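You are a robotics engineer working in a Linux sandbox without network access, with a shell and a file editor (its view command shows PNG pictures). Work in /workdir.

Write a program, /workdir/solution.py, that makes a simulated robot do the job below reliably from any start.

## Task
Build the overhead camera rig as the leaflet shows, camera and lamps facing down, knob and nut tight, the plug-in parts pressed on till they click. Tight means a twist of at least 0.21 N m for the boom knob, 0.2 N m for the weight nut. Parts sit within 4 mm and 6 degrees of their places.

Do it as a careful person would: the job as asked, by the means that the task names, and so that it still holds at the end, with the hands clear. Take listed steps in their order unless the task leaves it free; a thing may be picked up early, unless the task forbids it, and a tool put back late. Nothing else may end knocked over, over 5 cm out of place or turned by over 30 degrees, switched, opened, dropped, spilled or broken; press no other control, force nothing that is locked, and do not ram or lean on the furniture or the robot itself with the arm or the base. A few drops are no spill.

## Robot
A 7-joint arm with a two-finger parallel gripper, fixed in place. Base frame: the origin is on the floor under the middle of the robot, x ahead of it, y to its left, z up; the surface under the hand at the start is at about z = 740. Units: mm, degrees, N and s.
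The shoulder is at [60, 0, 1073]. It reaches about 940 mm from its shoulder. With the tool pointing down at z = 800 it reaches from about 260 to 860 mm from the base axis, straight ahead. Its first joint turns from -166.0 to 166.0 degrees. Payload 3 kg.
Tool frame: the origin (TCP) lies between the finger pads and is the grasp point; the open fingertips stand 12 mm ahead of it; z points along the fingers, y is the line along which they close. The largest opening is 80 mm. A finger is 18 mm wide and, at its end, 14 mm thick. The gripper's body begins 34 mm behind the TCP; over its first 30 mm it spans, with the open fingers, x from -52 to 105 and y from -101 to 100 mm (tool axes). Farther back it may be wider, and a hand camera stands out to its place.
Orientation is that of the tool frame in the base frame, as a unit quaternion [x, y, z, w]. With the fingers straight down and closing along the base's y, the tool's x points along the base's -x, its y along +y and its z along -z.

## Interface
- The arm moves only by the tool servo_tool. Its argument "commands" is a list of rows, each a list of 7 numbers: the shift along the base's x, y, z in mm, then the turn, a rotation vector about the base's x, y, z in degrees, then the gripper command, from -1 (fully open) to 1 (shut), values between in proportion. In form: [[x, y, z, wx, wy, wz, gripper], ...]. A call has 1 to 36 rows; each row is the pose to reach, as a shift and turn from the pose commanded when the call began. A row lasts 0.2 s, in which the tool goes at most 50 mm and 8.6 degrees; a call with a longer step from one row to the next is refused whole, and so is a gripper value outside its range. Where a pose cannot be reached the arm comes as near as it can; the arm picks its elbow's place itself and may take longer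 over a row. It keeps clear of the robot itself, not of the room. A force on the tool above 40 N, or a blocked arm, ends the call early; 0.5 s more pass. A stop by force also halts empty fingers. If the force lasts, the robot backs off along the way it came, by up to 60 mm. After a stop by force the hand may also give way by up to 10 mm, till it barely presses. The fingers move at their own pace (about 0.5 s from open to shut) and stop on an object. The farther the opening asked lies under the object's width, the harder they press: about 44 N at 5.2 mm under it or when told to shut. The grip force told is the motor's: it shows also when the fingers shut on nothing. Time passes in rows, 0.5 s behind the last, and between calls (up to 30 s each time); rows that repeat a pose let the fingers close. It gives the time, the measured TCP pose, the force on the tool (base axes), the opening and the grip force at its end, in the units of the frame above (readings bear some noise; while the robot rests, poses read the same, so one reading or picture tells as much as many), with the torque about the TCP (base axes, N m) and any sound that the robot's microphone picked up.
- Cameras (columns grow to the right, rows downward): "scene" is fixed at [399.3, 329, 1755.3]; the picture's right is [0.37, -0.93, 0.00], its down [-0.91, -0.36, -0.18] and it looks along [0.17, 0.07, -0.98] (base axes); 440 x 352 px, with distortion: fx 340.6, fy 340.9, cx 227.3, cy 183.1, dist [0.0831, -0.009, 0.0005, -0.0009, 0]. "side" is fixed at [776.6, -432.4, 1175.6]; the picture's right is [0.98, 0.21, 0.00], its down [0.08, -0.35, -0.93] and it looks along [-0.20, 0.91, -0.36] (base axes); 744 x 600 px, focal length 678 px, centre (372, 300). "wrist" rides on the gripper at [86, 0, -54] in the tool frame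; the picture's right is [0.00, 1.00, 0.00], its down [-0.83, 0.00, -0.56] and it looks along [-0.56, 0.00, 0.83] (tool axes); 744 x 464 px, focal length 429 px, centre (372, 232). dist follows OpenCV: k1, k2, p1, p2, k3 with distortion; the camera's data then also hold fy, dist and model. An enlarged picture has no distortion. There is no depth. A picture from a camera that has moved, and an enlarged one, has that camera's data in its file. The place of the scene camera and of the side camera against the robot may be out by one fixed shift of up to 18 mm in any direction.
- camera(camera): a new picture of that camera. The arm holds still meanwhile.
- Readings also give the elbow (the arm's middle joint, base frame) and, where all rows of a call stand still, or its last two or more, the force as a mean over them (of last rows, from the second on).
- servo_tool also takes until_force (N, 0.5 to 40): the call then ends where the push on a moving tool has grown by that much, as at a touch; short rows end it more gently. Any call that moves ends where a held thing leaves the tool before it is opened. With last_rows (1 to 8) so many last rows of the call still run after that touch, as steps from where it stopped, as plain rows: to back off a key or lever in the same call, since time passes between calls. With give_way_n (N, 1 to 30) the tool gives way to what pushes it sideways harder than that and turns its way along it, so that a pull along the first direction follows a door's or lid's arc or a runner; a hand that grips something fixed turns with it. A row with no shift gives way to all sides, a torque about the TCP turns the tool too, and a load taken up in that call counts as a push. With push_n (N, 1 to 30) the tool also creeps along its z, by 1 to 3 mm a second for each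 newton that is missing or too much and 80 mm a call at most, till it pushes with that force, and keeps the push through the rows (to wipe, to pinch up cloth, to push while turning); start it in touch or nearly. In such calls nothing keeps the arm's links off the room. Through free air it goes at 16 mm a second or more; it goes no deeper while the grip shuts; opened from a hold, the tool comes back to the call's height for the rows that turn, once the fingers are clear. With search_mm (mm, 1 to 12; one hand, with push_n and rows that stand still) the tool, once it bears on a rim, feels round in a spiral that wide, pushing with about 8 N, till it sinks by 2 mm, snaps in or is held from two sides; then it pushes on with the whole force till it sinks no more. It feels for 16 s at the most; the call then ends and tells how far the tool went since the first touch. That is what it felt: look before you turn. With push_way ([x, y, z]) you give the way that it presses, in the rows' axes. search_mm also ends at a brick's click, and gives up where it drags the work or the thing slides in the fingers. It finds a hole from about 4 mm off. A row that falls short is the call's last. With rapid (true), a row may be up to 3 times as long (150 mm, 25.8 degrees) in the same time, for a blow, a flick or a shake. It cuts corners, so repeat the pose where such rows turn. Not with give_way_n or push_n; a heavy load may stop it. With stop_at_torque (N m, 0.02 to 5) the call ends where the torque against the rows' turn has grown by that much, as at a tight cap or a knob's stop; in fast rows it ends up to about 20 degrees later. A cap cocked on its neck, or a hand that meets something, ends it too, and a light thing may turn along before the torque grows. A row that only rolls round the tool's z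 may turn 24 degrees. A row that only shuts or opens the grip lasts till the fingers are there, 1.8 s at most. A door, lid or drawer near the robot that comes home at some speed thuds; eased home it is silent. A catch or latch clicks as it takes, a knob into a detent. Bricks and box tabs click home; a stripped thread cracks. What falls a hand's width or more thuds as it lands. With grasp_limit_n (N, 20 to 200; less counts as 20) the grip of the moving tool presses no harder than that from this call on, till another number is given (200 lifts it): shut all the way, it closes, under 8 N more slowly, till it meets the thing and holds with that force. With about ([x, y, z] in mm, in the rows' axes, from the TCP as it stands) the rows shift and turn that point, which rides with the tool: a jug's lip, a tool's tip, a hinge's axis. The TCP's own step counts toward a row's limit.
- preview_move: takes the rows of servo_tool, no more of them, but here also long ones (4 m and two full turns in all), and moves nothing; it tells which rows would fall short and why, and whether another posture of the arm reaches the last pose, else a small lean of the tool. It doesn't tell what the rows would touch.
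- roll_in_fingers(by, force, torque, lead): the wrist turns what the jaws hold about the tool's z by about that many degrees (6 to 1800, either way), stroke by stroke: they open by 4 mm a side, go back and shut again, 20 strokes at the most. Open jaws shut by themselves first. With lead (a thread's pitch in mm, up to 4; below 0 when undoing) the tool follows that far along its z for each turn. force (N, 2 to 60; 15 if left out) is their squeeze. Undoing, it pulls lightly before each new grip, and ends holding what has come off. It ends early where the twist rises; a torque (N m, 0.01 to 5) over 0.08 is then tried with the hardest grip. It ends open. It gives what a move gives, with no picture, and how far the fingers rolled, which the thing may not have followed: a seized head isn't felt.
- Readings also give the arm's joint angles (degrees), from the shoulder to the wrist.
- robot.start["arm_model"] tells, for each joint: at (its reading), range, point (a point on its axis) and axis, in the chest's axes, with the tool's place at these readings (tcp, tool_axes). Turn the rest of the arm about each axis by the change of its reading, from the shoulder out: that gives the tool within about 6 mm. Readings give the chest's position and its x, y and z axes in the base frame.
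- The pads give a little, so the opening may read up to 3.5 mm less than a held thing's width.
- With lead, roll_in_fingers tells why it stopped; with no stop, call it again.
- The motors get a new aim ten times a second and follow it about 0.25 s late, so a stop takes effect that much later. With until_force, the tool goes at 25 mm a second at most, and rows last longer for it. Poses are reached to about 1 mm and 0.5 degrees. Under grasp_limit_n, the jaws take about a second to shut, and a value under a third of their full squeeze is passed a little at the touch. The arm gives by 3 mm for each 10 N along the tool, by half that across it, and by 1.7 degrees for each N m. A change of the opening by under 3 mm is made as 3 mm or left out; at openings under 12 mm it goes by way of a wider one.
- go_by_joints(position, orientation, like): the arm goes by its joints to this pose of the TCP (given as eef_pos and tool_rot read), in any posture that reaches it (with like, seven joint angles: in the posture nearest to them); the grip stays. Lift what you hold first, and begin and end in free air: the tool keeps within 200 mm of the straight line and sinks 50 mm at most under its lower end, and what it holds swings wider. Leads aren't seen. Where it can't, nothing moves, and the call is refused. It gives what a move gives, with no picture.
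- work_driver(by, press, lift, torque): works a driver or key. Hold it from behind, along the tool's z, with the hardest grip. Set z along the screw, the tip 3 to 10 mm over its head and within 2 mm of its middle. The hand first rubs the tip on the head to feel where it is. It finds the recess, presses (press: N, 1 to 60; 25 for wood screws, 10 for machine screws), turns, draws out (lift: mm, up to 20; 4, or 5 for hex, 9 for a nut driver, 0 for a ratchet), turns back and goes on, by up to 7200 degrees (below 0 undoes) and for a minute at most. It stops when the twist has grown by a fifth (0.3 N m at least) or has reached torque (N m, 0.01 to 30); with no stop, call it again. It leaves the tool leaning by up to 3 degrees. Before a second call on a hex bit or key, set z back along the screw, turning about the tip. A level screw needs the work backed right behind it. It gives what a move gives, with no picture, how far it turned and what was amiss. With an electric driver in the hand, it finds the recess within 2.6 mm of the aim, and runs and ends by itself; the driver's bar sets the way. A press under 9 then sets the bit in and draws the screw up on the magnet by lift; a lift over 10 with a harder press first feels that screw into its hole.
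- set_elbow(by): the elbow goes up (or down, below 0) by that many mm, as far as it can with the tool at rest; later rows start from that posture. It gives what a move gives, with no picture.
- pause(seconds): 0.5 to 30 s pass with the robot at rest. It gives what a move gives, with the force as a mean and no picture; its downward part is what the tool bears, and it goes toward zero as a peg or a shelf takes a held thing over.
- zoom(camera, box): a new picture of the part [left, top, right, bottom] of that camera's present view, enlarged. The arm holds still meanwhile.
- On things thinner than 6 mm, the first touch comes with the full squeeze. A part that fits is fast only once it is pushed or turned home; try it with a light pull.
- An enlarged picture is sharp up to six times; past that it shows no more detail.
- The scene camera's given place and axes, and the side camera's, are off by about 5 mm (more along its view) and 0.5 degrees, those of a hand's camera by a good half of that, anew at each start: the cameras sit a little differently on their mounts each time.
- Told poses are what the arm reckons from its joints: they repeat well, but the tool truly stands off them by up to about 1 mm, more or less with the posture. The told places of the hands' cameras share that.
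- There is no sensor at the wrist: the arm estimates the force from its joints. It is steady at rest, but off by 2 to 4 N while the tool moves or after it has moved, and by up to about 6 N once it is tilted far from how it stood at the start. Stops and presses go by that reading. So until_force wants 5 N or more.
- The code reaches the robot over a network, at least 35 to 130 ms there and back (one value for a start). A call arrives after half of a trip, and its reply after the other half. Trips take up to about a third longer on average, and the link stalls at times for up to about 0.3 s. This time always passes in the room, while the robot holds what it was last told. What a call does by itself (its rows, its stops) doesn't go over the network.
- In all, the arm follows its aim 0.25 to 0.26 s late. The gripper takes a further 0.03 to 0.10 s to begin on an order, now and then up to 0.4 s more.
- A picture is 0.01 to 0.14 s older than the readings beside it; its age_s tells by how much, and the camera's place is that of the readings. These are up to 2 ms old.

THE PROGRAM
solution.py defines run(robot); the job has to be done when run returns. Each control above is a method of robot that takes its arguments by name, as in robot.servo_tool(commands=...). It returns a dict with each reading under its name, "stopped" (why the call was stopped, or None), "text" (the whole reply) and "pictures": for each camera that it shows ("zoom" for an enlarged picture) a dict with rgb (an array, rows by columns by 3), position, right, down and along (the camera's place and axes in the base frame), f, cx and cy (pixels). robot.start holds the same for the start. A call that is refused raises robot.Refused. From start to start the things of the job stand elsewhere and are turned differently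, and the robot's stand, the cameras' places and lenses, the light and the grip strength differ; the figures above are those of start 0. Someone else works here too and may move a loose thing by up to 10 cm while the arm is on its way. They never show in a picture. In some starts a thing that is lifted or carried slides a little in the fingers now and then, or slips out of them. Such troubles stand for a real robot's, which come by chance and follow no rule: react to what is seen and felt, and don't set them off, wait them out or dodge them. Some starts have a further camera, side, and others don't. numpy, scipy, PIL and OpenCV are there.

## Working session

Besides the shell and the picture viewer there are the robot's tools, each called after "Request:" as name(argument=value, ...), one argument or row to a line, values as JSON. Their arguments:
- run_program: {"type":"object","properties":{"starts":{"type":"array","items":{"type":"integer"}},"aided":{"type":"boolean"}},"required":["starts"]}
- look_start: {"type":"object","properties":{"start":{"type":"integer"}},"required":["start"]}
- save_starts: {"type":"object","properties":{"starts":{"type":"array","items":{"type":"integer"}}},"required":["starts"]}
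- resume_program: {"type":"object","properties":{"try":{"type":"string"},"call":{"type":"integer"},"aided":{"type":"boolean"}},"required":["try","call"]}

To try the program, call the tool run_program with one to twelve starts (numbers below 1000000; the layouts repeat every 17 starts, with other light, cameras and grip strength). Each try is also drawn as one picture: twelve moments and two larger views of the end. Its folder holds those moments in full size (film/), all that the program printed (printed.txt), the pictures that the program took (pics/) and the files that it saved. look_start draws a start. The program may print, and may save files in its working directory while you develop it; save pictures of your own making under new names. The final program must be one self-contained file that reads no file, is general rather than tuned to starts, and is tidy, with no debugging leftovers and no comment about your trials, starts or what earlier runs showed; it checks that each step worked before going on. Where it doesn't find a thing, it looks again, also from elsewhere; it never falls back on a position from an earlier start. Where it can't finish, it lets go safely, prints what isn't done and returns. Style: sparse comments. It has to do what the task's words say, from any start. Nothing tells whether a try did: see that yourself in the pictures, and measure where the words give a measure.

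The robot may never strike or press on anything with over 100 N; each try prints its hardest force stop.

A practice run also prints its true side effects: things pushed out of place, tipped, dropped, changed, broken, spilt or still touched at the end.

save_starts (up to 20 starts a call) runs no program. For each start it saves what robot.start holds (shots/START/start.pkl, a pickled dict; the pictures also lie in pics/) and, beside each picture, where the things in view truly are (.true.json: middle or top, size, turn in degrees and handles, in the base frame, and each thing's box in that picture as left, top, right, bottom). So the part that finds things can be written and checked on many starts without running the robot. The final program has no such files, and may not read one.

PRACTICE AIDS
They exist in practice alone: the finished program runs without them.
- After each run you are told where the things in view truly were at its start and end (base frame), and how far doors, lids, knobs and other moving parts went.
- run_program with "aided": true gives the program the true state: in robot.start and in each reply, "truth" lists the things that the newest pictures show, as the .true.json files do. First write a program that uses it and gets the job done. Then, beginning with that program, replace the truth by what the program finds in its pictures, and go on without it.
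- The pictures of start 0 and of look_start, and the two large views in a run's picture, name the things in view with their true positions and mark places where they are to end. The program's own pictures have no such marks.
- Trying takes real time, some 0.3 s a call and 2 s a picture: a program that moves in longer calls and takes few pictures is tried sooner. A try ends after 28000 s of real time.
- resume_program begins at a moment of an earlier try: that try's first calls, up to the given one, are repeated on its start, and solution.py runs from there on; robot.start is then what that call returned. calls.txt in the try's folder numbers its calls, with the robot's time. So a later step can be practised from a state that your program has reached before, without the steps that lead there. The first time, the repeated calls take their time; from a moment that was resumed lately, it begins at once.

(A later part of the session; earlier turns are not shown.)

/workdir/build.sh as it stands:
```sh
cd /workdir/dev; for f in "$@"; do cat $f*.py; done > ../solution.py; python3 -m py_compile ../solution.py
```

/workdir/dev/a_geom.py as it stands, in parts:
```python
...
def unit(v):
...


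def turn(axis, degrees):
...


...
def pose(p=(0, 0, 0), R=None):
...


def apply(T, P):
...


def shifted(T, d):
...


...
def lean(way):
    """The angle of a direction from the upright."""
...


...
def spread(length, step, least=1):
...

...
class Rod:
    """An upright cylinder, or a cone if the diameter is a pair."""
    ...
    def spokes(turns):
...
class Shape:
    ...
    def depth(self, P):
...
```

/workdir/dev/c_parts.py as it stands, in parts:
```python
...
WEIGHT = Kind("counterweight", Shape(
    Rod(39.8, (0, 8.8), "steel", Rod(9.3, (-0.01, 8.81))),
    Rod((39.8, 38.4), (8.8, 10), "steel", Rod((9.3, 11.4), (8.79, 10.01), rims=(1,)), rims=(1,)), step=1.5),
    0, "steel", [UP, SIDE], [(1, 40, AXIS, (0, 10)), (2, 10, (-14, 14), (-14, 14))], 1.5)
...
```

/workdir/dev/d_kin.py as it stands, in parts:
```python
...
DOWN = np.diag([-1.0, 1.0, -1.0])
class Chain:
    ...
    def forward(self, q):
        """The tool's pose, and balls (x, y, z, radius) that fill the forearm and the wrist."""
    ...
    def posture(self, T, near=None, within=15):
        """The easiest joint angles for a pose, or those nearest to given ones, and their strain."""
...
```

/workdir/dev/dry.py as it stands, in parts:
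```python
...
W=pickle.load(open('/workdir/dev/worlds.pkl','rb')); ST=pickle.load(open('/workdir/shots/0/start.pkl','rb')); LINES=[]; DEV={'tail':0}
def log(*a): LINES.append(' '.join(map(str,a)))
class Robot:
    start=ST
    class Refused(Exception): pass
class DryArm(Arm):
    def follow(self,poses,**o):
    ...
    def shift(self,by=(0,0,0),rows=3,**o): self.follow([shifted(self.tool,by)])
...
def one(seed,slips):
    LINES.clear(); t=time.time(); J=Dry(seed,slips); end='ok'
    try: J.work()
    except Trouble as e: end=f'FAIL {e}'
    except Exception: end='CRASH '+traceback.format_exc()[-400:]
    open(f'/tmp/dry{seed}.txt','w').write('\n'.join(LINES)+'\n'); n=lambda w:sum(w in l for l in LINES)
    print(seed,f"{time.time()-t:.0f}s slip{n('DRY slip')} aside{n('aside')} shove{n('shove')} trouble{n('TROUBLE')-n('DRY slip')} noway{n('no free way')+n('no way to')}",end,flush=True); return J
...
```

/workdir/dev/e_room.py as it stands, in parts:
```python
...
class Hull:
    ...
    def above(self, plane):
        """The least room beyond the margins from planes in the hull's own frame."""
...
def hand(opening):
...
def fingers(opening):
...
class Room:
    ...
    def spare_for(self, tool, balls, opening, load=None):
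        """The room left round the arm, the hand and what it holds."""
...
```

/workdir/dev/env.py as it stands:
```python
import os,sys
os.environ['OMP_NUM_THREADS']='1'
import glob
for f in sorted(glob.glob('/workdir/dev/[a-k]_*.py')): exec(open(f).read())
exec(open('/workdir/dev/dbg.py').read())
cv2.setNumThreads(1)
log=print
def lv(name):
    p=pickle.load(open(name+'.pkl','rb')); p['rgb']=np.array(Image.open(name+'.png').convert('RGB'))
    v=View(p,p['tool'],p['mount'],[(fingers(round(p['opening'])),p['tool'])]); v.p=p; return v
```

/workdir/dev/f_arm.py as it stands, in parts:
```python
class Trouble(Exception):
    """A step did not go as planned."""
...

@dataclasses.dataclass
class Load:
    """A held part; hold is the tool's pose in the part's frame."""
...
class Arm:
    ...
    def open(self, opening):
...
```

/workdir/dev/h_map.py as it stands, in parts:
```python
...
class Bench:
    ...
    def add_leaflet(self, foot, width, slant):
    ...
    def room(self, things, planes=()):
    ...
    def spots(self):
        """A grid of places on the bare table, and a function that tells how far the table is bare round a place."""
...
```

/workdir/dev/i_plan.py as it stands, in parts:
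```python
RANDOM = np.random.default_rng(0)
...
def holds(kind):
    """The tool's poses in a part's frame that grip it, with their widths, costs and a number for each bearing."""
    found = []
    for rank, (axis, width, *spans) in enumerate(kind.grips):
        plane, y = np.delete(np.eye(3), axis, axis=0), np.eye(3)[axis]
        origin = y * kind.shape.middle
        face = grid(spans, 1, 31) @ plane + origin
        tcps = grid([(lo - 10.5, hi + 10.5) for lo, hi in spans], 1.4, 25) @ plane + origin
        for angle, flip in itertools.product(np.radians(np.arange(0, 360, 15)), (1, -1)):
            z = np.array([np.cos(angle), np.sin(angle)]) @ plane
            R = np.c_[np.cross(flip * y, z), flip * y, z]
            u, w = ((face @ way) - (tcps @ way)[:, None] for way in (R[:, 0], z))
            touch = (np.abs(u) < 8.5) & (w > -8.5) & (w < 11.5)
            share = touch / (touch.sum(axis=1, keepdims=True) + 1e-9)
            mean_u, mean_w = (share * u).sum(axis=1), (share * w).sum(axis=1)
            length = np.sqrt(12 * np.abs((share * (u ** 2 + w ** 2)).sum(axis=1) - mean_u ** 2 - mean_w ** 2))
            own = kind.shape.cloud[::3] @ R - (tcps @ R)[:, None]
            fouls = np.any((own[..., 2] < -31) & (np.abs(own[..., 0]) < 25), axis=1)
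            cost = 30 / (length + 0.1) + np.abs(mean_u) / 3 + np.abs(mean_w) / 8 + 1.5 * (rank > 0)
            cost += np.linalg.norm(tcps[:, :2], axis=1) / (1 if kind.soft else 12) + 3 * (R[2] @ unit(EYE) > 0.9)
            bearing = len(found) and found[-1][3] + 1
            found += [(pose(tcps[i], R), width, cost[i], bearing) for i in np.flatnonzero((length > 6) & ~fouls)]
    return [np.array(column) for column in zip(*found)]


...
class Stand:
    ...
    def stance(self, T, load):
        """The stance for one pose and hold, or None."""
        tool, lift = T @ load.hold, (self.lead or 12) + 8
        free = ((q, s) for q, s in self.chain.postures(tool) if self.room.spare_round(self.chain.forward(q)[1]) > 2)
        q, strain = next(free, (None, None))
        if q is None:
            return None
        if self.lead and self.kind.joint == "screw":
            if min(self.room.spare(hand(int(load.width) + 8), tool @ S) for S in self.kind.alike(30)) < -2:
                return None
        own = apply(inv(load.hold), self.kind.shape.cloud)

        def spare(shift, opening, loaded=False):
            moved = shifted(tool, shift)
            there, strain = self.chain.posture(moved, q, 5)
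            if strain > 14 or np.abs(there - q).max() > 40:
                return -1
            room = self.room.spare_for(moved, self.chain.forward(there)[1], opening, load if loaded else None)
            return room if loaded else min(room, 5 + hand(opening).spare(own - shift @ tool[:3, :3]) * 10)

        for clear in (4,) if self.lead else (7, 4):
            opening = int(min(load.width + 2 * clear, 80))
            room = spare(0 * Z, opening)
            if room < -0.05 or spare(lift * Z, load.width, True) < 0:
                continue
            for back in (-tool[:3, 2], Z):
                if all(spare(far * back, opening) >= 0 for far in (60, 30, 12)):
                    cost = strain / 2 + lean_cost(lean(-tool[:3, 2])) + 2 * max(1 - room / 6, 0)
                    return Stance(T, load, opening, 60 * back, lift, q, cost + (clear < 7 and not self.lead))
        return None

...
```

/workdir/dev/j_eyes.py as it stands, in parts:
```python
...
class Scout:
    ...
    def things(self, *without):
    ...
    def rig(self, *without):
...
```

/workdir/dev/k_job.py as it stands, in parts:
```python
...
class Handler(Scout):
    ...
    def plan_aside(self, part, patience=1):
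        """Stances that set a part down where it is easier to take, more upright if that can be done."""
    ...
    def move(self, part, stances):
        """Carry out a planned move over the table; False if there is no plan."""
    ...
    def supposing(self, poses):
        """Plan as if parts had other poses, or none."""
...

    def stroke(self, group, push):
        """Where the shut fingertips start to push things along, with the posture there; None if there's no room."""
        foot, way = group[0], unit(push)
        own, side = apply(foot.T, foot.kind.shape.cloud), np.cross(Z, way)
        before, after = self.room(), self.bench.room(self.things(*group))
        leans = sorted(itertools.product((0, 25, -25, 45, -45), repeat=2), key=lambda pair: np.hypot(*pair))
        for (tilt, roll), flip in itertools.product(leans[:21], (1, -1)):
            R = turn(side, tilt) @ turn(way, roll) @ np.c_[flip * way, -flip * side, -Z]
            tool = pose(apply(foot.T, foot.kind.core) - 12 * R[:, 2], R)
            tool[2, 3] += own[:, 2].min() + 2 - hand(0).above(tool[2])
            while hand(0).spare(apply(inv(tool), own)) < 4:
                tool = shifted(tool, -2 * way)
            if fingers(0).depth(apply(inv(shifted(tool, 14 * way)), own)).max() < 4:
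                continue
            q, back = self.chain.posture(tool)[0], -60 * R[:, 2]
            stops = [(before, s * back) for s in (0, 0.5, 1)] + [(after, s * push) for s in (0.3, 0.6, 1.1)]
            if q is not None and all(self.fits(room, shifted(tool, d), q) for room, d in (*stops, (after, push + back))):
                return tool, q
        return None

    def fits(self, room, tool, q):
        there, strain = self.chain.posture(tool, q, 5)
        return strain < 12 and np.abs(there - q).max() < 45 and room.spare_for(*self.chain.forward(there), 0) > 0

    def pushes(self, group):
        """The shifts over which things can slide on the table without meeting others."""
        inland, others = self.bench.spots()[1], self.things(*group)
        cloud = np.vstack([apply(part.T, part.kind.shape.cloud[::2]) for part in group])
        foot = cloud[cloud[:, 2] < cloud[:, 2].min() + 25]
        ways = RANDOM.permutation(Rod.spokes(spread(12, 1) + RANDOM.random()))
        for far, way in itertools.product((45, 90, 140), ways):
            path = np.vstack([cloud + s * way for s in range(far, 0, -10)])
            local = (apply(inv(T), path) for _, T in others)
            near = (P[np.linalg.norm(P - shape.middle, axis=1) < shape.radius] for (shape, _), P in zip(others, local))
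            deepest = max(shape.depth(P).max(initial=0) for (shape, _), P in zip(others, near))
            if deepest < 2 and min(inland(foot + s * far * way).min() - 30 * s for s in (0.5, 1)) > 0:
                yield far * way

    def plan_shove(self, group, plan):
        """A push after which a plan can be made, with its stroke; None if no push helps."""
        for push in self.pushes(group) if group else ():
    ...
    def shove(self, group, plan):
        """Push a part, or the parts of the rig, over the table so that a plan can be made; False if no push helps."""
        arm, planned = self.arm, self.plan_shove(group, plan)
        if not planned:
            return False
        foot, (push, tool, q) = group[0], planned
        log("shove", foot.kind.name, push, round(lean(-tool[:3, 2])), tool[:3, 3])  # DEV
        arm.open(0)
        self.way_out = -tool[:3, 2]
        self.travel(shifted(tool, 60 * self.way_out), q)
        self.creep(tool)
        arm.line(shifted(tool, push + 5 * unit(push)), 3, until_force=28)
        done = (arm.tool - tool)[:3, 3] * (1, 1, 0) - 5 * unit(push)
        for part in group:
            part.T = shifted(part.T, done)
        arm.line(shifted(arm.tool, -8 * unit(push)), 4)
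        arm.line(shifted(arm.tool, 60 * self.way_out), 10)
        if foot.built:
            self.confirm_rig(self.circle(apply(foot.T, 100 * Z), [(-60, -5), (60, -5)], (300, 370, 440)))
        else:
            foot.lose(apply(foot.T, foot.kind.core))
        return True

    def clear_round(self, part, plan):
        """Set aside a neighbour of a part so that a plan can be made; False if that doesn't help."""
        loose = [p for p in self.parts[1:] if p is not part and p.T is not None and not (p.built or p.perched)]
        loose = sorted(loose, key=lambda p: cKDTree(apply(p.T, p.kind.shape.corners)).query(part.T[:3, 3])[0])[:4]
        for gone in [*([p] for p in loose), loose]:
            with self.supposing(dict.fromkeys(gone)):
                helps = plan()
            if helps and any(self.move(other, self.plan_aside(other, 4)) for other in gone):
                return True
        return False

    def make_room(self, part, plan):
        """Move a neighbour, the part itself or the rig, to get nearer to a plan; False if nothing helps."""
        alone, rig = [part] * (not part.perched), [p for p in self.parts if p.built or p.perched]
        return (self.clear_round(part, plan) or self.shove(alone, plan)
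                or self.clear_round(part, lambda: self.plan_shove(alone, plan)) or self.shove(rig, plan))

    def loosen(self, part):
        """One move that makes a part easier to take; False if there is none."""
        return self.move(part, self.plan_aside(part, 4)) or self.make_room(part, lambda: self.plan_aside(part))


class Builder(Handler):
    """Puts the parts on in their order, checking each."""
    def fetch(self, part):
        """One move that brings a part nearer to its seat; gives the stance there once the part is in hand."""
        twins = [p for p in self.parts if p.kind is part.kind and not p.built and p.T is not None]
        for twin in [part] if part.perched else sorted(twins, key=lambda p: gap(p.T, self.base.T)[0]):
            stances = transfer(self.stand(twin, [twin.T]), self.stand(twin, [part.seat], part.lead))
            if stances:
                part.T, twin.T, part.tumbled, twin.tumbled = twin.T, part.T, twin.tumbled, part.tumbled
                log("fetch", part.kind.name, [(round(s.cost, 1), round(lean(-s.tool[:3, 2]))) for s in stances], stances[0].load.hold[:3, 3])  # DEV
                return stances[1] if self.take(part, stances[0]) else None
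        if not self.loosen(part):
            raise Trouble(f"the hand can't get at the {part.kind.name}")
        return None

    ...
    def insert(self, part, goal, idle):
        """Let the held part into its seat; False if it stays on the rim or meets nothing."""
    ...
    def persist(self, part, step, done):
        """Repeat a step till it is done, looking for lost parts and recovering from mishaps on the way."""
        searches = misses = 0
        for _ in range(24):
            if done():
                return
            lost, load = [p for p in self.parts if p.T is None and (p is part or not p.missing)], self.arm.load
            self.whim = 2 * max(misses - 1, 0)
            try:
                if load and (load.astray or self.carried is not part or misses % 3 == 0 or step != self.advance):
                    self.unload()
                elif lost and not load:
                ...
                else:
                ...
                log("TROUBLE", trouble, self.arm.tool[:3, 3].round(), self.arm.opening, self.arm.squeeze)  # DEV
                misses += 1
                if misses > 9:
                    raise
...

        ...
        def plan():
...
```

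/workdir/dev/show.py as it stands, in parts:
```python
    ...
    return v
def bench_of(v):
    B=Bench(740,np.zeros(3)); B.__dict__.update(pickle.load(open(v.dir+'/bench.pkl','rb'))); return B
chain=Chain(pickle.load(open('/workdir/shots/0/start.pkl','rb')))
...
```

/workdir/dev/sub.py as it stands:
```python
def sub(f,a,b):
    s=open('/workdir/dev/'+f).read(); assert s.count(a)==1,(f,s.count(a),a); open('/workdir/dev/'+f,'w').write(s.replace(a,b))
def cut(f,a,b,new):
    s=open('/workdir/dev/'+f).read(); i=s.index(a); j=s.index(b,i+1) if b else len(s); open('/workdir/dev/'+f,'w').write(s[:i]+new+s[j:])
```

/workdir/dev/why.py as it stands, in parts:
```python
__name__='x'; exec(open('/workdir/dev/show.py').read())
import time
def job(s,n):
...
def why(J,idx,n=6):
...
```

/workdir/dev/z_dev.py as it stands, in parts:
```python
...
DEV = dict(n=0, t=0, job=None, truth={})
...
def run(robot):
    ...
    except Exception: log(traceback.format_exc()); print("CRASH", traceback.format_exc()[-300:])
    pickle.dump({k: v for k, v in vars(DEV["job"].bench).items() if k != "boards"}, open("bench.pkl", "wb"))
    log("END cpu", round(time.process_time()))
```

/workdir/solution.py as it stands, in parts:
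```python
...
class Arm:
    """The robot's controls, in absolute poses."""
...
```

View /tmp/m.png

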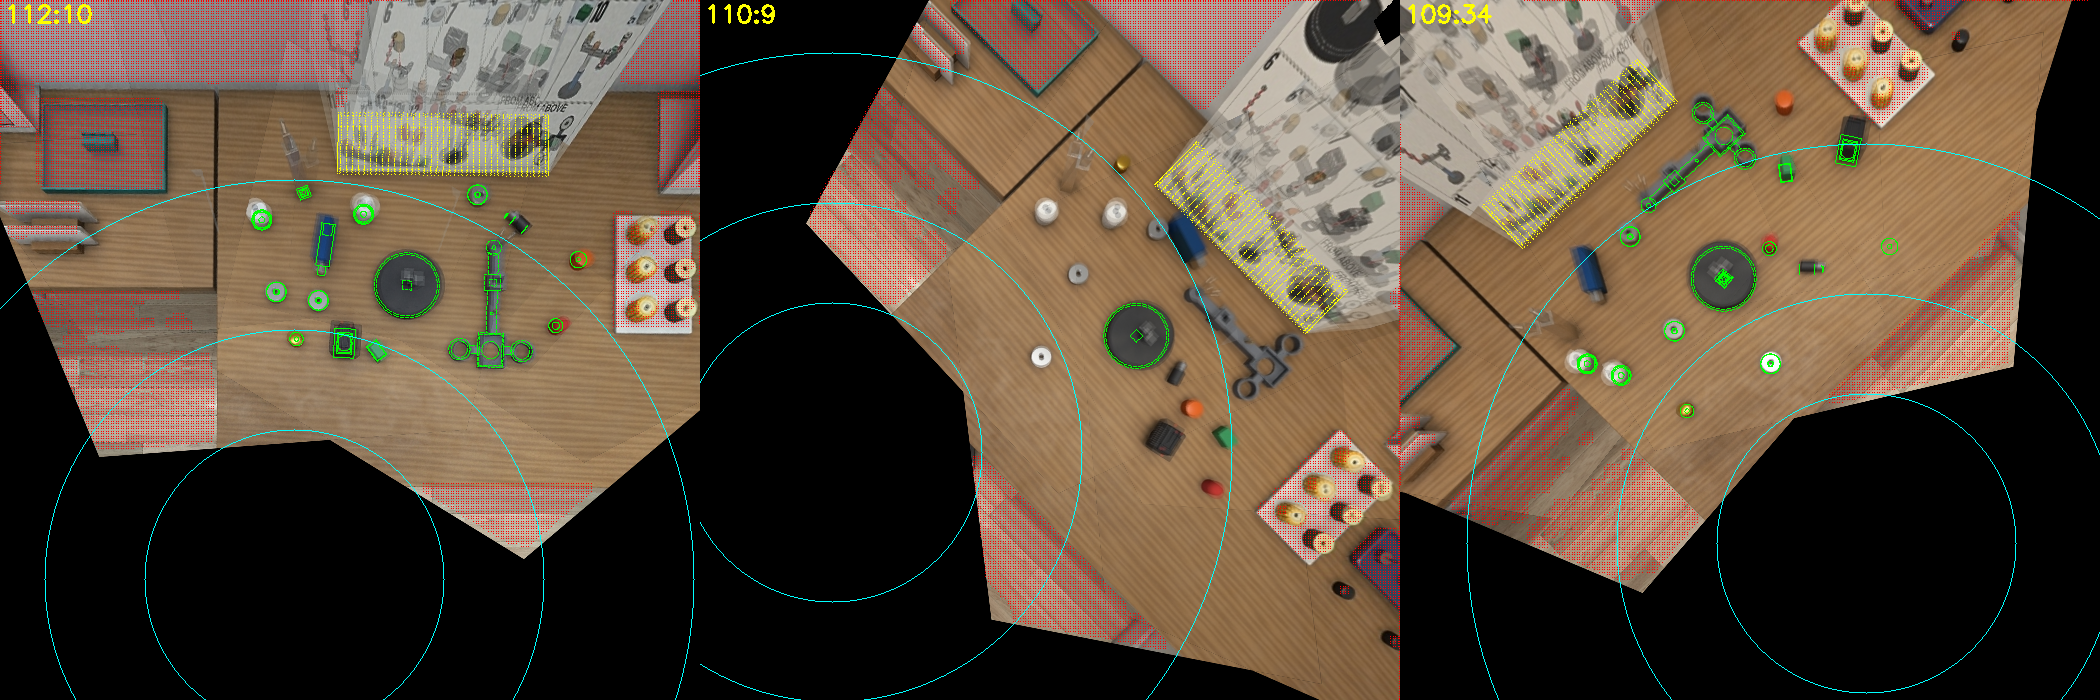

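```bash
cd /workdir && sed -n 1,108p dev/h_map.py; cat > /tmp/w.py <<'E'
exec(open('/workdir/dev/why.py').read())
H,W,C,Bg=holds(WEIGHT); L=lean(-H[:,:3,2]).round()
for a in (15,30,45):
  for up in (1,-1):
    m=(L==a)&(W==40)&(H[:,2,0]*up>0); s=hand(48).above(H[m][:,2]); print(a,up,m.sum(),s.max().round(1),H[m][s.argmax()][:3,3])
print(chain.low,chain.high)
for lean_ in (0,15,30,45,55):
    r=[r for r in range(900,500,-3) if chain.posture(pose((60+r,0,757),turn(Y,-lean_)@DOWN@turn(Z,180)))[1]<11]; print(lean_,r[:1],r[-1:],end='; ')
E
python3 /tmp/w.py
```

```text
def landmarks(views):
    """Points in the room that are recognised in two of the views."""
    sift, seen, points = cv2.SIFT_create(contrastThreshold=0.02), [], [np.zeros((0, 3))]
    for view in views:
        keys, looks = sift.detectAndCompute(view.rgb[..., 1].copy(), 1 - view.cover(view.blinds, 4))
        if len(keys) > 2:
            rays = np.c_[(np.array([key.pt for key in keys]) - view.centre) / view.f, np.ones(len(keys))]
            seen.append((view.eye, unit(rays @ view.camera[:3, :3].T), looks))
    for (eye, rays, looks), (eye2, rays2, looks2) in itertools.combinations(seen, 2):
        pairs = cv2.BFMatcher().knnMatch(looks, looks2, 2)
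        pairs = np.array([(m.queryIdx, m.trainIdx) for m, n in pairs if m.distance < 0.8 * n.distance], int)
        a, b = rays[pairs.reshape(-1, 2)[:, 0]], rays2[pairs.reshape(-1, 2)[:, 1]]
        n = np.cross(a, b)
        wide = np.linalg.norm(n, axis=1) + 1e-9
        far = np.sum(np.cross(eye2 - eye, b) * n, axis=1) / wide ** 2
        good = (np.abs(n @ (eye2 - eye)) < 3 * wide) & (wide > 0.12) & (far > 150) & (far < 900)
        points.append((eye + far[:, None] * a)[good])
    return np.vstack(points)


def find_leaflet(views, table):
    """The pose of the leaflet's foot (x along it, y to its back), its width and its slant."""
    P, rng, best = landmarks(views), np.random.default_rng(0), []
    P = P[(P[:, 2] > table + 15) & (P[:, 2] < table + 330)]
    for a, b, c in P[rng.integers(len(P), size=(600, 3))] if len(P) > 30 else ():
        normal = unit(np.cross(b - a, c - a))
        on = P[np.abs((P - a) @ normal) < 5]
        if 0.1 < abs(normal[2]) < 0.5 and len(on) > len(best):
            best = on
    if len(best) < 30:
        return None
    middle = np.median(best, axis=0)
    best = best[np.linalg.norm(best - middle, axis=1) < 280]
    normal = np.linalg.svd(best - best.mean(axis=0), full_matrices=False)[2][2]
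    back = unit(-normal * np.sign(normal[2]) * (1, 1, 0))
    along, slant = np.cross(back, Z), np.arcsin(abs(normal[2]))
    up = np.cos(slant) * Z + np.sin(slant) * back
    foot = best.mean(axis=0) - up * (best[:, 2].mean() - table) / up[2]
    strip = foot - 400 * along + 8 * up, 2 * along, 4 * up, (400, 6)
    layers = uncovered(views, [])
    wood = sum(view.flatten(view.paints[-1] * free, *strip) for view, free in layers).sum(axis=0)
    wood /= 1 + sum(view.flatten(free, *strip) for view, free in layers).sum(axis=0)
    spots = (best - foot) @ along
    ends = []
    for side, end in zip((-1, 1), np.percentile(spots, (1, 99))):
        beyond = np.arange(end, end + 90 * side, 2 * side).clip(-398, 398)
        ends.append(beyond[np.argmax(np.r_[wood[(beyond[:-1] / 2 + 200).astype(int)] > 0.5, True])])
    return pose(foot + np.mean(ends) * along, np.c_[along, back, Z]), ends[1] - ends[0], np.degrees(slant)


class Bench:
    """The table top, what is bare of it, and the fixed things on it."""

    CELL, SIZE = 5.0, 320

    def __init__(self, height, centre):
        self.height, self.centre, self.boards, self.walls, self.bulk = height, centre, [], [], []
        self.corner = np.r_[centre[:2] - self.CELL * self.SIZE / 2, 0]
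        self.bare = self.clutter = np.zeros((self.SIZE,) * 2, bool)

    def add_leaflet(self, foot, width, slant):
        board = Shape(Block(width, (0, 6), (0, 305)), step=8), foot @ pose(R=turn(X, -slant))
        stand = Shape(Block(width, (10, 95), (0, 20)), step=8), foot
        back = foot[:3, 1]
        self.boards, self.walls = [board, stand], [[*-back, back @ foot[:3, 3] + 125]]
        self.bulk = [np.c_[apply(T, shape.cloud), np.full(len(shape.cloud), 6)] for shape, T in self.boards]

    def chart(self, views, things):
        """Mark where the views show bare wood, and where something else that is not one of the things."""
        plane = self.corner + self.height * Z, self.CELL * X, self.CELL * Y, (self.SIZE,) * 2
        layers = uncovered(views, [*things, *self.boards])
        seen = np.array([view.flatten(cv2.erode(free, np.ones((5, 5))), *plane) > 0.99 for view, free in layers])
        wood = np.array([view.flatten(view.paints[-1], *plane) > 0.3 for view in views]) & seen
        self.bare = wood.sum(axis=0) > 0.6 * seen.sum(axis=0)
        clutter = (seen.any(axis=0) & ~wood.any(axis=0)).astype(np.uint8)
        self.clutter = cv2.morphologyEx(clutter, cv2.MORPH_OPEN, np.ones((4, 4))) > 0
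        for thing in things:
            self.claim(*thing)

    def cells(self, mask):
        return self.corner + self.CELL * np.argwhere(mask)[:, ::-1] @ np.eye(2, 3) + self.height * Z

    def claim(self, shape, T):
        """The table round a known part is no clutter."""
        tree = cKDTree(apply(T, shape.cloud)[:, :2])
        far = tree.query(self.cells(np.ones_like(self.bare))[:, :2], distance_upper_bound=40)[0]
        self.clutter = self.clutter & (far.reshape(self.bare.shape) > 30)
        self.bare = self.bare | (far.reshape(self.bare.shape) < 12)

    def room(self, things, planes=()):
        rim = self.clutter & (cv2.erode(self.clutter.astype(np.uint8), np.ones((3, 3))) == 0)
        rim[::3, ::3] = self.clutter[::3, ::3]
        P = self.cells(rim)
        clutter = [np.c_[P + height * Z, np.zeros(len(P))] for height in (12, 32)]
        return Room(things, self.bulk + clutter, [[0, 0, 1, -self.height], *self.walls, *planes])

    def spots(self):
        """A grid of places on the bare table, and a function that tells how far the table is bare round a place."""
        bare = cv2.morphologyEx(self.bare.astype(np.uint8), cv2.MORPH_CLOSE, np.ones((4, 4))) & ~self.clutter
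        far = cv2.distanceTransform(bare.astype(np.uint8), cv2.DIST_L2, 5) * self.CELL
        lattice = np.zeros_like(self.bare)
        lattice[::4, ::4] = True

        def inland(P):
            i, j = np.moveaxis(np.round((P - self.corner) / self.CELL).astype(int).clip(0, self.SIZE - 1), -1, 0)[:2]
            return far[j, i]
15 1 276 0.8 [ 1.5  0.  16.3]
15 -1 276 0.8 [ 1.5  0.  16.3]
30 1 264 1.1 [-1.5  0.  17.7]
30 -1 264 -7.9 [ 1.5  0.  17.7]
45 1 260 -0.3 [-3.   0.  16.3]
45 -1 260 -37.1 [-3.   0.  16.3]
[-164.  -99. -164.    6. -164.  -33. -209.] [164.  99. 164. 174. 164. 179. 119.]
0 [795] [501]; 15 [840] [501]; 30 [870] [501]; 45 [882] [609]; 55 [876] [789]; 
```

```bash
cd /workdir && python3 - <<'E'
import sys; sys.path.insert(0,'dev')
from sub import sub,cut
sub('i_plan.py','(length > 6) & ~fouls','(length > 5.5) & ~fouls')
sub('h_map.py','np.full(len(shape.cloud), 6)]','np.full(len(shape.cloud), 4)]')
f='k_job.py'
cut(f,'''    def stroke(self, group, push):''','''        if not planned:''','''    def stroke(self, group, push):
        """Where the shut fingertips start to push things along, with the posture there; None if there's no room."""
        foot, way = group[0], unit(push)
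        own, side = apply(foot.T, foot.kind.shape.cloud[::2]), np.cross(Z, way)
        before, after, span = self.room(), self.bench.room(self.things(*group)), np.ptp(own @ side)
        leans = itertools.product((0, 15, -15, 23, -23, 35, -35, 45, -45), (0, 20, -20, 40, -40))
        leans = sorted(leans, key=lambda pair: np.hypot(*pair))[:-8]
        offsets = (0, 0.22 * span, -0.22 * span) if span > 80 and not foot.built else (0,)
        for offset, (tilt, roll), flip in itertools.product(offsets, leans, (1, -1)):
            R = turn(side, tilt) @ turn(way, roll) @ np.c_[flip * way, -flip * side, -Z]
            tool = pose(apply(foot.T, foot.kind.core) + offset * side - 12 * R[:, 2], R)
            tool[2, 3] += own[:, 2].min() + 2 - hand(0).above(tool[2])
            if self.chain.posture(tool)[1] > 30:
                continue
            while hand(0).spare(apply(inv(tool), own)) < 3:
                tool = shifted(tool, -3 * way)
            q, back = self.chain.posture(tool)[0], -60 * R[:, 2]
            stops = [(before, s * back) for s in (0, 0.5, 1)] + [(after, s * push) for s in (0.3, 0.6, 1.1)]
            if q is not None and fingers(0).depth(apply(inv(shifted(tool, 15 * way)), own)).max() > 4:
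                if all(self.fits(room, shifted(tool, d), q) for room, d in (*stops, (after, push + back))):
                    return tool, q
        return None

    def fits(self, room, tool, q):
        there, strain = self.chain.posture(tool, q, 5)
        return strain < 12 and np.abs(there - q).max() < 45 and room.spare_for(*self.chain.forward(there), 0) > 0

    def slides(self, group, push):
        """Whether things can slide over the table without meeting others."""
        inland, others = self.bench.spots()[1], self.things(*group) + self.bench.boards
        cloud = np.vstack([apply(part.T, part.kind.shape.cloud[::2]) for part in group])
        path = np.vstack([cloud + s * push for s in np.arange(1, 0, -10 / np.linalg.norm(push))])
        for shape, T in others:
            P = apply(inv(T), path)
            if shape.depth(P[np.linalg.norm(P - shape.middle, axis=1) < shape.radius]).max(initial=0) > 2:
                return False
        foot = cloud[cloud[:, 2] < cloud[:, 2].min() + 25]
        return inland(foot + push / 2).min() > 0 and inland(foot + push).min() > 15

    def pushes(self, part=None):
        """Shifts over the table; for a part only those that take it inwards or away from high things, the best first."""
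        pushes = np.vstack([far * Rod.spokes(spread(12, 1) + RANDOM.random()) for far in (45, 90, 140)])
        if not part:
            return pushes
        high = np.vstack([apply(T, shape.cloud) for shape, T in self.bench.boards + self.rig(part)])
        P = (apply(part.T, part.kind.shape.corners) + np.vstack([0 * Z, pushes])[:, None])[..., :2]
        reach = np.abs(np.linalg.norm(P.mean(axis=1) - self.chain.shoulder[:2], axis=1) - 550)
        freedom = cKDTree(high[:, :2]).query(P)[0].mean(axis=1).clip(0, 150) - (reach - 150).clip(0)
        gain = (freedom[1:] - freedom[0]) / (np.linalg.norm(pushes, axis=1) + 60)
        return pushes[np.argsort(-gain)[:np.sum(gain > 0.15)]]

    def plan_shove(self, group, pushes, plan=lambda: True):
        """The first push that can be made and after which there is a plan, with its stroke; or None."""
        for push in pushes if group else ():
            stroke = self.slides(group, push) and self.stroke(group, push)
            with self.supposing({part: shifted(part.T, push) for part in group}):
                if stroke and plan():
                    return push, *stroke
        return None

    def shove(self, group, *planning):
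        """Push a part, or the parts of the rig, over the table; False if no push helps."""
        arm, planned = self.arm, self.plan_shove(group, *planning)
''')
sub(f,'''3, until_force=28)''','''3, until_force=28 if foot is self.base else 12)''')
cut(f,'''        return (self.clear_round(part, plan) or''','''    def loosen(''','''        pushes = self.pushes(part)
        return (self.clear_round(part, plan) or self.shove(alone, pushes)
                or self.clear_round(part, lambda: self.plan_shove(alone, pushes))
                or self.shove(rig, self.pushes(), plan))

''')
sub(f,'''                misses += 1
''','''                misses += 4 if isinstance(trouble, NoPlan) else 1
''')
sub(f,'''            raise Trouble(f"the hand can't get at the {part.kind.name}")''','''            raise NoPlan(f"the hand can't get at the {part.kind.name}")''')
sub('f_arm.py','''@dataclasses.dataclass
class Load''','''class NoPlan(Trouble):
    """No move is known that would help."""


@dataclasses.dataclass
class Load''')
sub('dry.py',"def log(*a): LINES.append(' '.join(map(str,a)))","def log(*a):\n    LINES.append(' '.join(map(str,a))); open(f'/tmp/dry{SEED[0]}.txt','w').write('\\n'.join(LINES)+'\\n')\nSEED=[0]")
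sub('dry.py',"    LINES.clear();","    LINES.clear(); SEED[0]=seed;")
E
(timeout 500 python3 dev/dry.py 109 109 > /tmp/d1.txt 2>&1 &  (timeout 250 python3 dev/dry.py 112 112;timeout 250 python3 dev/dry.py 110 110) > /tmp/d2.txt 2>&1; wait); cat /tmp/d1.txt /tmp/d2.txt | cut -c1-400; for s in 109 110 112; do grep -v "^grip\|^fetch" /tmp/dry$s.txt | cut -c1-120 | head; done
```

```text
109 55s slip0 aside2 shove1 trouble0 noway0 ok
112 59s slip0 aside3 shove0 trouble0 noway0 ok
110 85s slip0 aside6 shove0 trouble3 noway0 FAIL the hand can't get at the thick pole
site 18.8 [588. 287. 741.] [-1. -1. -0.] 0.0 ['boom', 'boom knob']
shove boom [-42. -15.   0.] 35 [851. 347. 759.]
aside boom [ 651. -108.  740.] 1 [1.6, 1.5]
aside boom knob [411. 414. 740.] 1 [8.6, 4.8]
site 21.8 [ 293. -610.  740.] [ 1. -1. -0.] 0.0 ['thick pole', 'boom']
aside boom [  -3. -502.  740.] 1 [5.7, 2.3]
TROUBLE the hand can't get at the thick pole [ -21. -512.  815.] 46 40
aside lamp [ 373. -361.  740.] 1 [0.0, 0.0]
aside weight nut [ 453. -281.  740.] 1 [1.4, 1.1]
aside counterweight [ 413. -481.  740.] 1 [2.0, 2.1]
TROUBLE the hand can't get at the thick pole [ 413. -481.  814.] 54 40
aside counterweight [ 413. -481.  740.] 1 [2.4, 2.4]
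aside counterweight [ 413. -481.  740.] 1 [2.0, 2.0]
TROUBLE the hand can't get at the thick pole [ 413. -481.  814.] 54 40
site 14.7 [ 377. -419.  741.] [ 0. -1.  0.] 334.2701109123637 []
aside base [ 377. -419.  741.] 1 [0.0, 0.0]
aside boom knob [ 577. -299.  741.] 1 [3.9, 3.4]
aside microphone [ 598. -287.  750.] 0 [3.4, 0.4]
```

```bash
cd /workdir && cat > /tmp/w.py <<'E'
exec(open('/workdir/dev/why.py').read())
J=job(110,10); p=J.parts[1]
print(p.T[:3,3],apply(inv(J.bench.boards[1][1])@p.T,p.kind.shape.corners)[:,1].max())
for i in (5,6,7,11,12,8): print(J.parts[i].kind.name,J.parts[i].T[:3,3],apply(inv(J.bench.boards[1][1]),J.parts[i].T[:3,3]))
i=min((5,6,7),key=lambda i:np.linalg.norm(J.parts[i].T[:2,3]-(503,-648))); why(J,i,3); print(J.plan_aside(J.parts[i]) is not None)
for k in (0,1):
  for push in J.pushes(p)[:9]:
    t=time.time(); s=J.stroke([p],push); print(push,J.slides([p],push),s and round(lean(-s[0][:3,2])),round(time.time()-t,1),end=' | ')
  print(); J.parts[i].T=None
E
python3 /tmp/w.py
```

```text
Traceback (most recent call last):
  File "/tmp/w.py", line 3, in <module>
    print(p.T[:3,3],apply(inv(J.bench.boards[1][1])@p.T,p.kind.shape.corners)[:,1].max())
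                              ~~~~~~~~~~~~~~^^^
IndexError: list index out of range
```

```bash
cd /workdir && grep -n "def bench_of" -A6 dev/show.py; python3 - <<'E'
s=open('/workdir/dev/show.py').read()
print(s[s.index('def bench_of'):][:500])
E
sed -i 's/pickle.dump({k: v for k, v in vars(DEV\["job"\].bench).items() if k != "boards"}/pickle.dump({**{k: v for k, v in vars(DEV["job"].bench).items() if k != "boards"}, "leaf": DEV.get("leaf")}/' dev/z_dev.py
```

```text
11:def bench_of(v):
12-    B=Bench(740,np.zeros(3)); B.__dict__.update(pickle.load(open(v.dir+'/bench.pkl','rb'))); return B
13-chain=Chain(pickle.load(open('/workdir/shots/0/start.pkl','rb')))
14-if __name__=='__main__':
15-    ims=[]
16-    for a in sys.argv[3:]:
17-        s,ns=a.split(':')
def bench_of(v):
    B=Bench(740,np.zeros(3)); B.__dict__.update(pickle.load(open(v.dir+'/bench.pkl','rb'))); return B
chain=Chain(pickle.load(open('/workdir/shots/0/start.pkl','rb')))
if __name__=='__main__':
    ims=[]
    for a in sys.argv[3:]:
        s,ns=a.split(':')
        for n in ns.split(','):
            v=rv(s,int(n.strip('r'))); th=[x.item for x in v.parts if x.T is not None]; im=v.rgb.copy()
            if 'r' not in n:
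                if v.load: im=draw(v,[v.load],col=(255,0,255)
```

```bash
cd /workdir && python3 - <<'E'
import sys; sys.path.insert(0,'dev')
from sub import sub
sub('show.py',"'rb'))); return B","""'rb')))
    back=-np.array(B.walls[0][:3]); al=np.cross(back,Z); P=B.bulk[0][:,:3]; s=P@al; top=P[P[:,2].argmax()]; y0=B.walls[0][3]-125
    B.add_leaflet(pose(al*(s.max()+s.min())/2+back*y0+740*Z,np.c_[al,back,Z]),np.ptp(s),np.degrees(np.arctan2(top@back-y0,top[2]-740))); return B""")
sub('z_dev.py','''{**{k: v for k, v in vars(DEV["job"].bench).items() if k != "boards"}, "leaf": DEV.get("leaf")}''','''{k: v for k, v in vars(DEV["job"].bench).items() if k != "boards"}''')
E
python3 /tmp/w.py
```

```text
[ 520.1 -677.4  753.6] -16.964889266802704
counterweight [ 250.9 -416.1  740.3] [-131.5 -405.1    0.3]
counterweight [ 414.9 -489.5  740.3] [-194.7 -236.8    0.3]
counterweight [ 503.6 -647.   740.2] [-145.1  -63.     0.2]
lamp [ 524.8 -555.2  740.3] [-225.3 -112.5    0.3]
lamp [ 531.3 -422.9  740.2] [-323.9 -200.8    0.2]
weight nut [ 631.6 -575.7  740.2] [-285.8  -22.1    0.2]
counterweight [ 504. -647.  740.] r 784.0 26724 152
   lean0 w40 z14 strain1 q[-56.  72.   0.  49.  -0.  58.   4.] hand8(box1 at [ 472. -688.  767.]) ball60#8 st=False
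   lean0 w40 z14 strain1 q[-56.  72.   0.  49.  -0.  58.   4.] hand8(box1 at [ 472. -688.  767.]) ball60#8 st=False
   lean30 w40 z18 strain0 q[ -45.   61.  -13.   83.   -9.    9. -146.] hand8(box6 at [ 511. -569.  768.]) ball55#0 st=False
False
[ 36.7 135.1   0. ] False None 0.4 | [-14.7  88.8   0. ] False None 0.4 | [-35.8 135.3   0. ] False None 0.4 | [-24.6  37.7   0. ] False 35 0.3 | [-2.5 44.9  0. ] False None 0.4 | [31.6 84.3  0. ] False None 0.4 | [-57.2  69.5   0. ] False 35 0.1 | [-40.2  20.3   0. ] False None 0.4 | [-84.3  31.6   0. ] False None 0.4 | 
[ 28.1 137.2   0. ] False None 0.4 | [-21.8  87.3   0. ] True None 0.4 | [-18.6  41.    0. ] True None 0.4 | [24.8 86.5  0. ] True None 0.4 | [-44.3 132.8   0. ] True None 0.4 | [-36.6  26.2   0. ] True 35 0.1 | [ 4.4 44.8  0. ] True None 0.4 | [-62.6  64.7   0. ] True None 0.4 | [-44.8   4.4   0. ] False None 0.2 | 
```

```bash
cd /workdir && python3 - <<'E'
import sys; sys.path.insert(0,'dev')
from sub import sub,cut
f='i_plan.py'
sub(f,'''        tool, lift = T @ load.hold, (self.lead or 12) + 8
''','''        tool = T @ load.hold
''')
cut(f,'''        def spare(shift, opening, loaded=False):''','''                    cost = strain / 2''','''        def spare(shift, opening, held=None):
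            moved = shifted(tool, shift)
            there, strain = self.chain.posture(moved, q, 5)
            if strain > 14 or np.abs(there - q).max() > 40:
                return -1
            return self.room.spare_for(moved, self.chain.forward(there)[1], opening, held)

        def leaves(shift, opening):
            return spare(shift, opening) >= 0 and hand(opening).spare(own - shift @ tool[:3, :3]) > -0.5

        lift = (self.lead or 12) + 8
        if spare(lift * Z, load.width, load) < 0:
            if self.lead or min(spare(lift * Z, load.width), spare(50 * Z, load.width, load)) < 0:
                return None
            lift = 50
        for clear in (4,) if self.lead else (7, 4):
            opening = int(min(load.width + 2 * clear, 80))
            room = spare(0 * Z, opening)
            for back in (-tool[:3, 2], Z) if room > -0.05 else ():
                if all(leaves(far * back, opening) for far in (60, 30, 12, 0)):
''')
f='k_job.py'
cut(f,'''        for gone in [*([p] for p in loose), loose]:''','''    def make_room(''','''
        def helps(gone):
            with self.supposing(dict.fromkeys(gone)):
                return gone and plan()

        if not helps(loose):
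            return False
        for other in loose[::-1]:
            fewer = [p for p in loose if p is not other]
            loose = fewer if helps(fewer) else loose
        return any(self.move(p, self.plan_aside(p, 4)) or self.shove([p], self.pushes(p)) for p in loose)

''')
E
(timeout 500 python3 dev/dry.py 109 110 > /tmp/d1.txt 2>&1 &  timeout 500 python3 dev/dry.py 112 112 > /tmp/d2.txt 2>&1; wait); cat /tmp/d1.txt /tmp/d2.txt | cut -c1-400; for s in 109 110 112; do grep -v "^grip\|^fetch" /tmp/dry$s.txt | cut -c1-120 | head; done
```

```text
109 56s slip0 aside2 shove1 trouble0 noway0 ok
110 65s slip0 aside5 shove1 trouble0 noway0 ok
112 50s slip0 aside3 shove0 trouble0 noway0 ok
site 18.8 [588. 287. 741.] [-1. -1. -0.] 0.0 ['boom', 'boom knob']
shove boom [-42. -15.   0.] 35 [851. 347. 759.]
aside boom [ 651. -108.  740.] 1 [1.6, 1.5]
aside boom knob [411. 414. 740.] 1 [8.6, 4.8]
site 21.8 [ 293. -610.  740.] [ 1. -1. -0.] 0.0 ['thick pole', 'boom']
aside counterweight [ 393. -361.  740.] 1 [2.7, 2.0]
shove thick pole [-36.  27.   0.] 35 [ 507. -717.  777.]
aside thick pole [  33. -481.  740.] 1 [2.3, 7.6]
aside boom [-123. -622.  740.] 1 [5.7, 2.3]
aside weight nut [ 393. -381.  740.] 1 [2.5, 2.5]
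aside microphone [  -9. -591.  750.] 0 [7.3, 0.4]
site 13.1 [ 649. -225.  741.] [-0. -1. -0.] 0.0 ['boom knob', 'counterweight', 'microphone']
aside boom knob [ 397. -499.  741.] 1 [3.9, 3.4]
aside counterweight [ 377. -359.  741.] 1 [3.6, 3.1]
aside microphone [ 459. -249.  750.] 0 [4.9, 0.5]
```

```bash
cd /workdir && cat > dev/x_drop.py <<'E'


_fetch, _call = Builder.fetch, Arm.call
DROP = dict(rng=None, seen=set(), armed=False)
def fetch(self, part):
    DROP["rng"] = DROP["rng"] or np.random.default_rng(int(abs(self.arm.told_mount[0, 3]) * 1000 + abs(self.base.T[0, 3])))
    stance = _fetch(self, part)
    if stance and part not in DROP["seen"]:
        DROP["seen"].add(part); DROP["armed"] = DROP["rng"].random() < 0.3
    return stance
def call(self, control, **a):
    if DROP["armed"] and self.load and control == "servo_tool" and len(a["commands"]) > 5:
        rng, rows = DROP["rng"], a["commands"]; k = int(rng.integers(2, min(len(rows), 18)))
        a["commands"] = rows[:k] + [r[:6] + [max(1 - (self.opening + 12) / 40, -1)] for r in (rows + rows[-1:] * 3)[k:k + 3]]
        name, self.load, DROP["armed"] = self.load.kind.name, None, False
        _call(self, control, **a); self.shift()
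        raise Trouble(f"TEST DROP {name}")
    return _call(self, control, **a)
Builder.fetch, Arm.call = fetch, call
E
sh build.sh a_ b_ c_ d_k e_ f_ g_ h_ i_ j_ k_ z_ x_drop; (nohup python3 dev/dry.py 14 55 > /tmp/d1.txt 2>&1 &) ; (nohup python3 dev/dry.py 56 99 > /tmp/d2.txt 2>&1 &)
```

```text
(no output)
```

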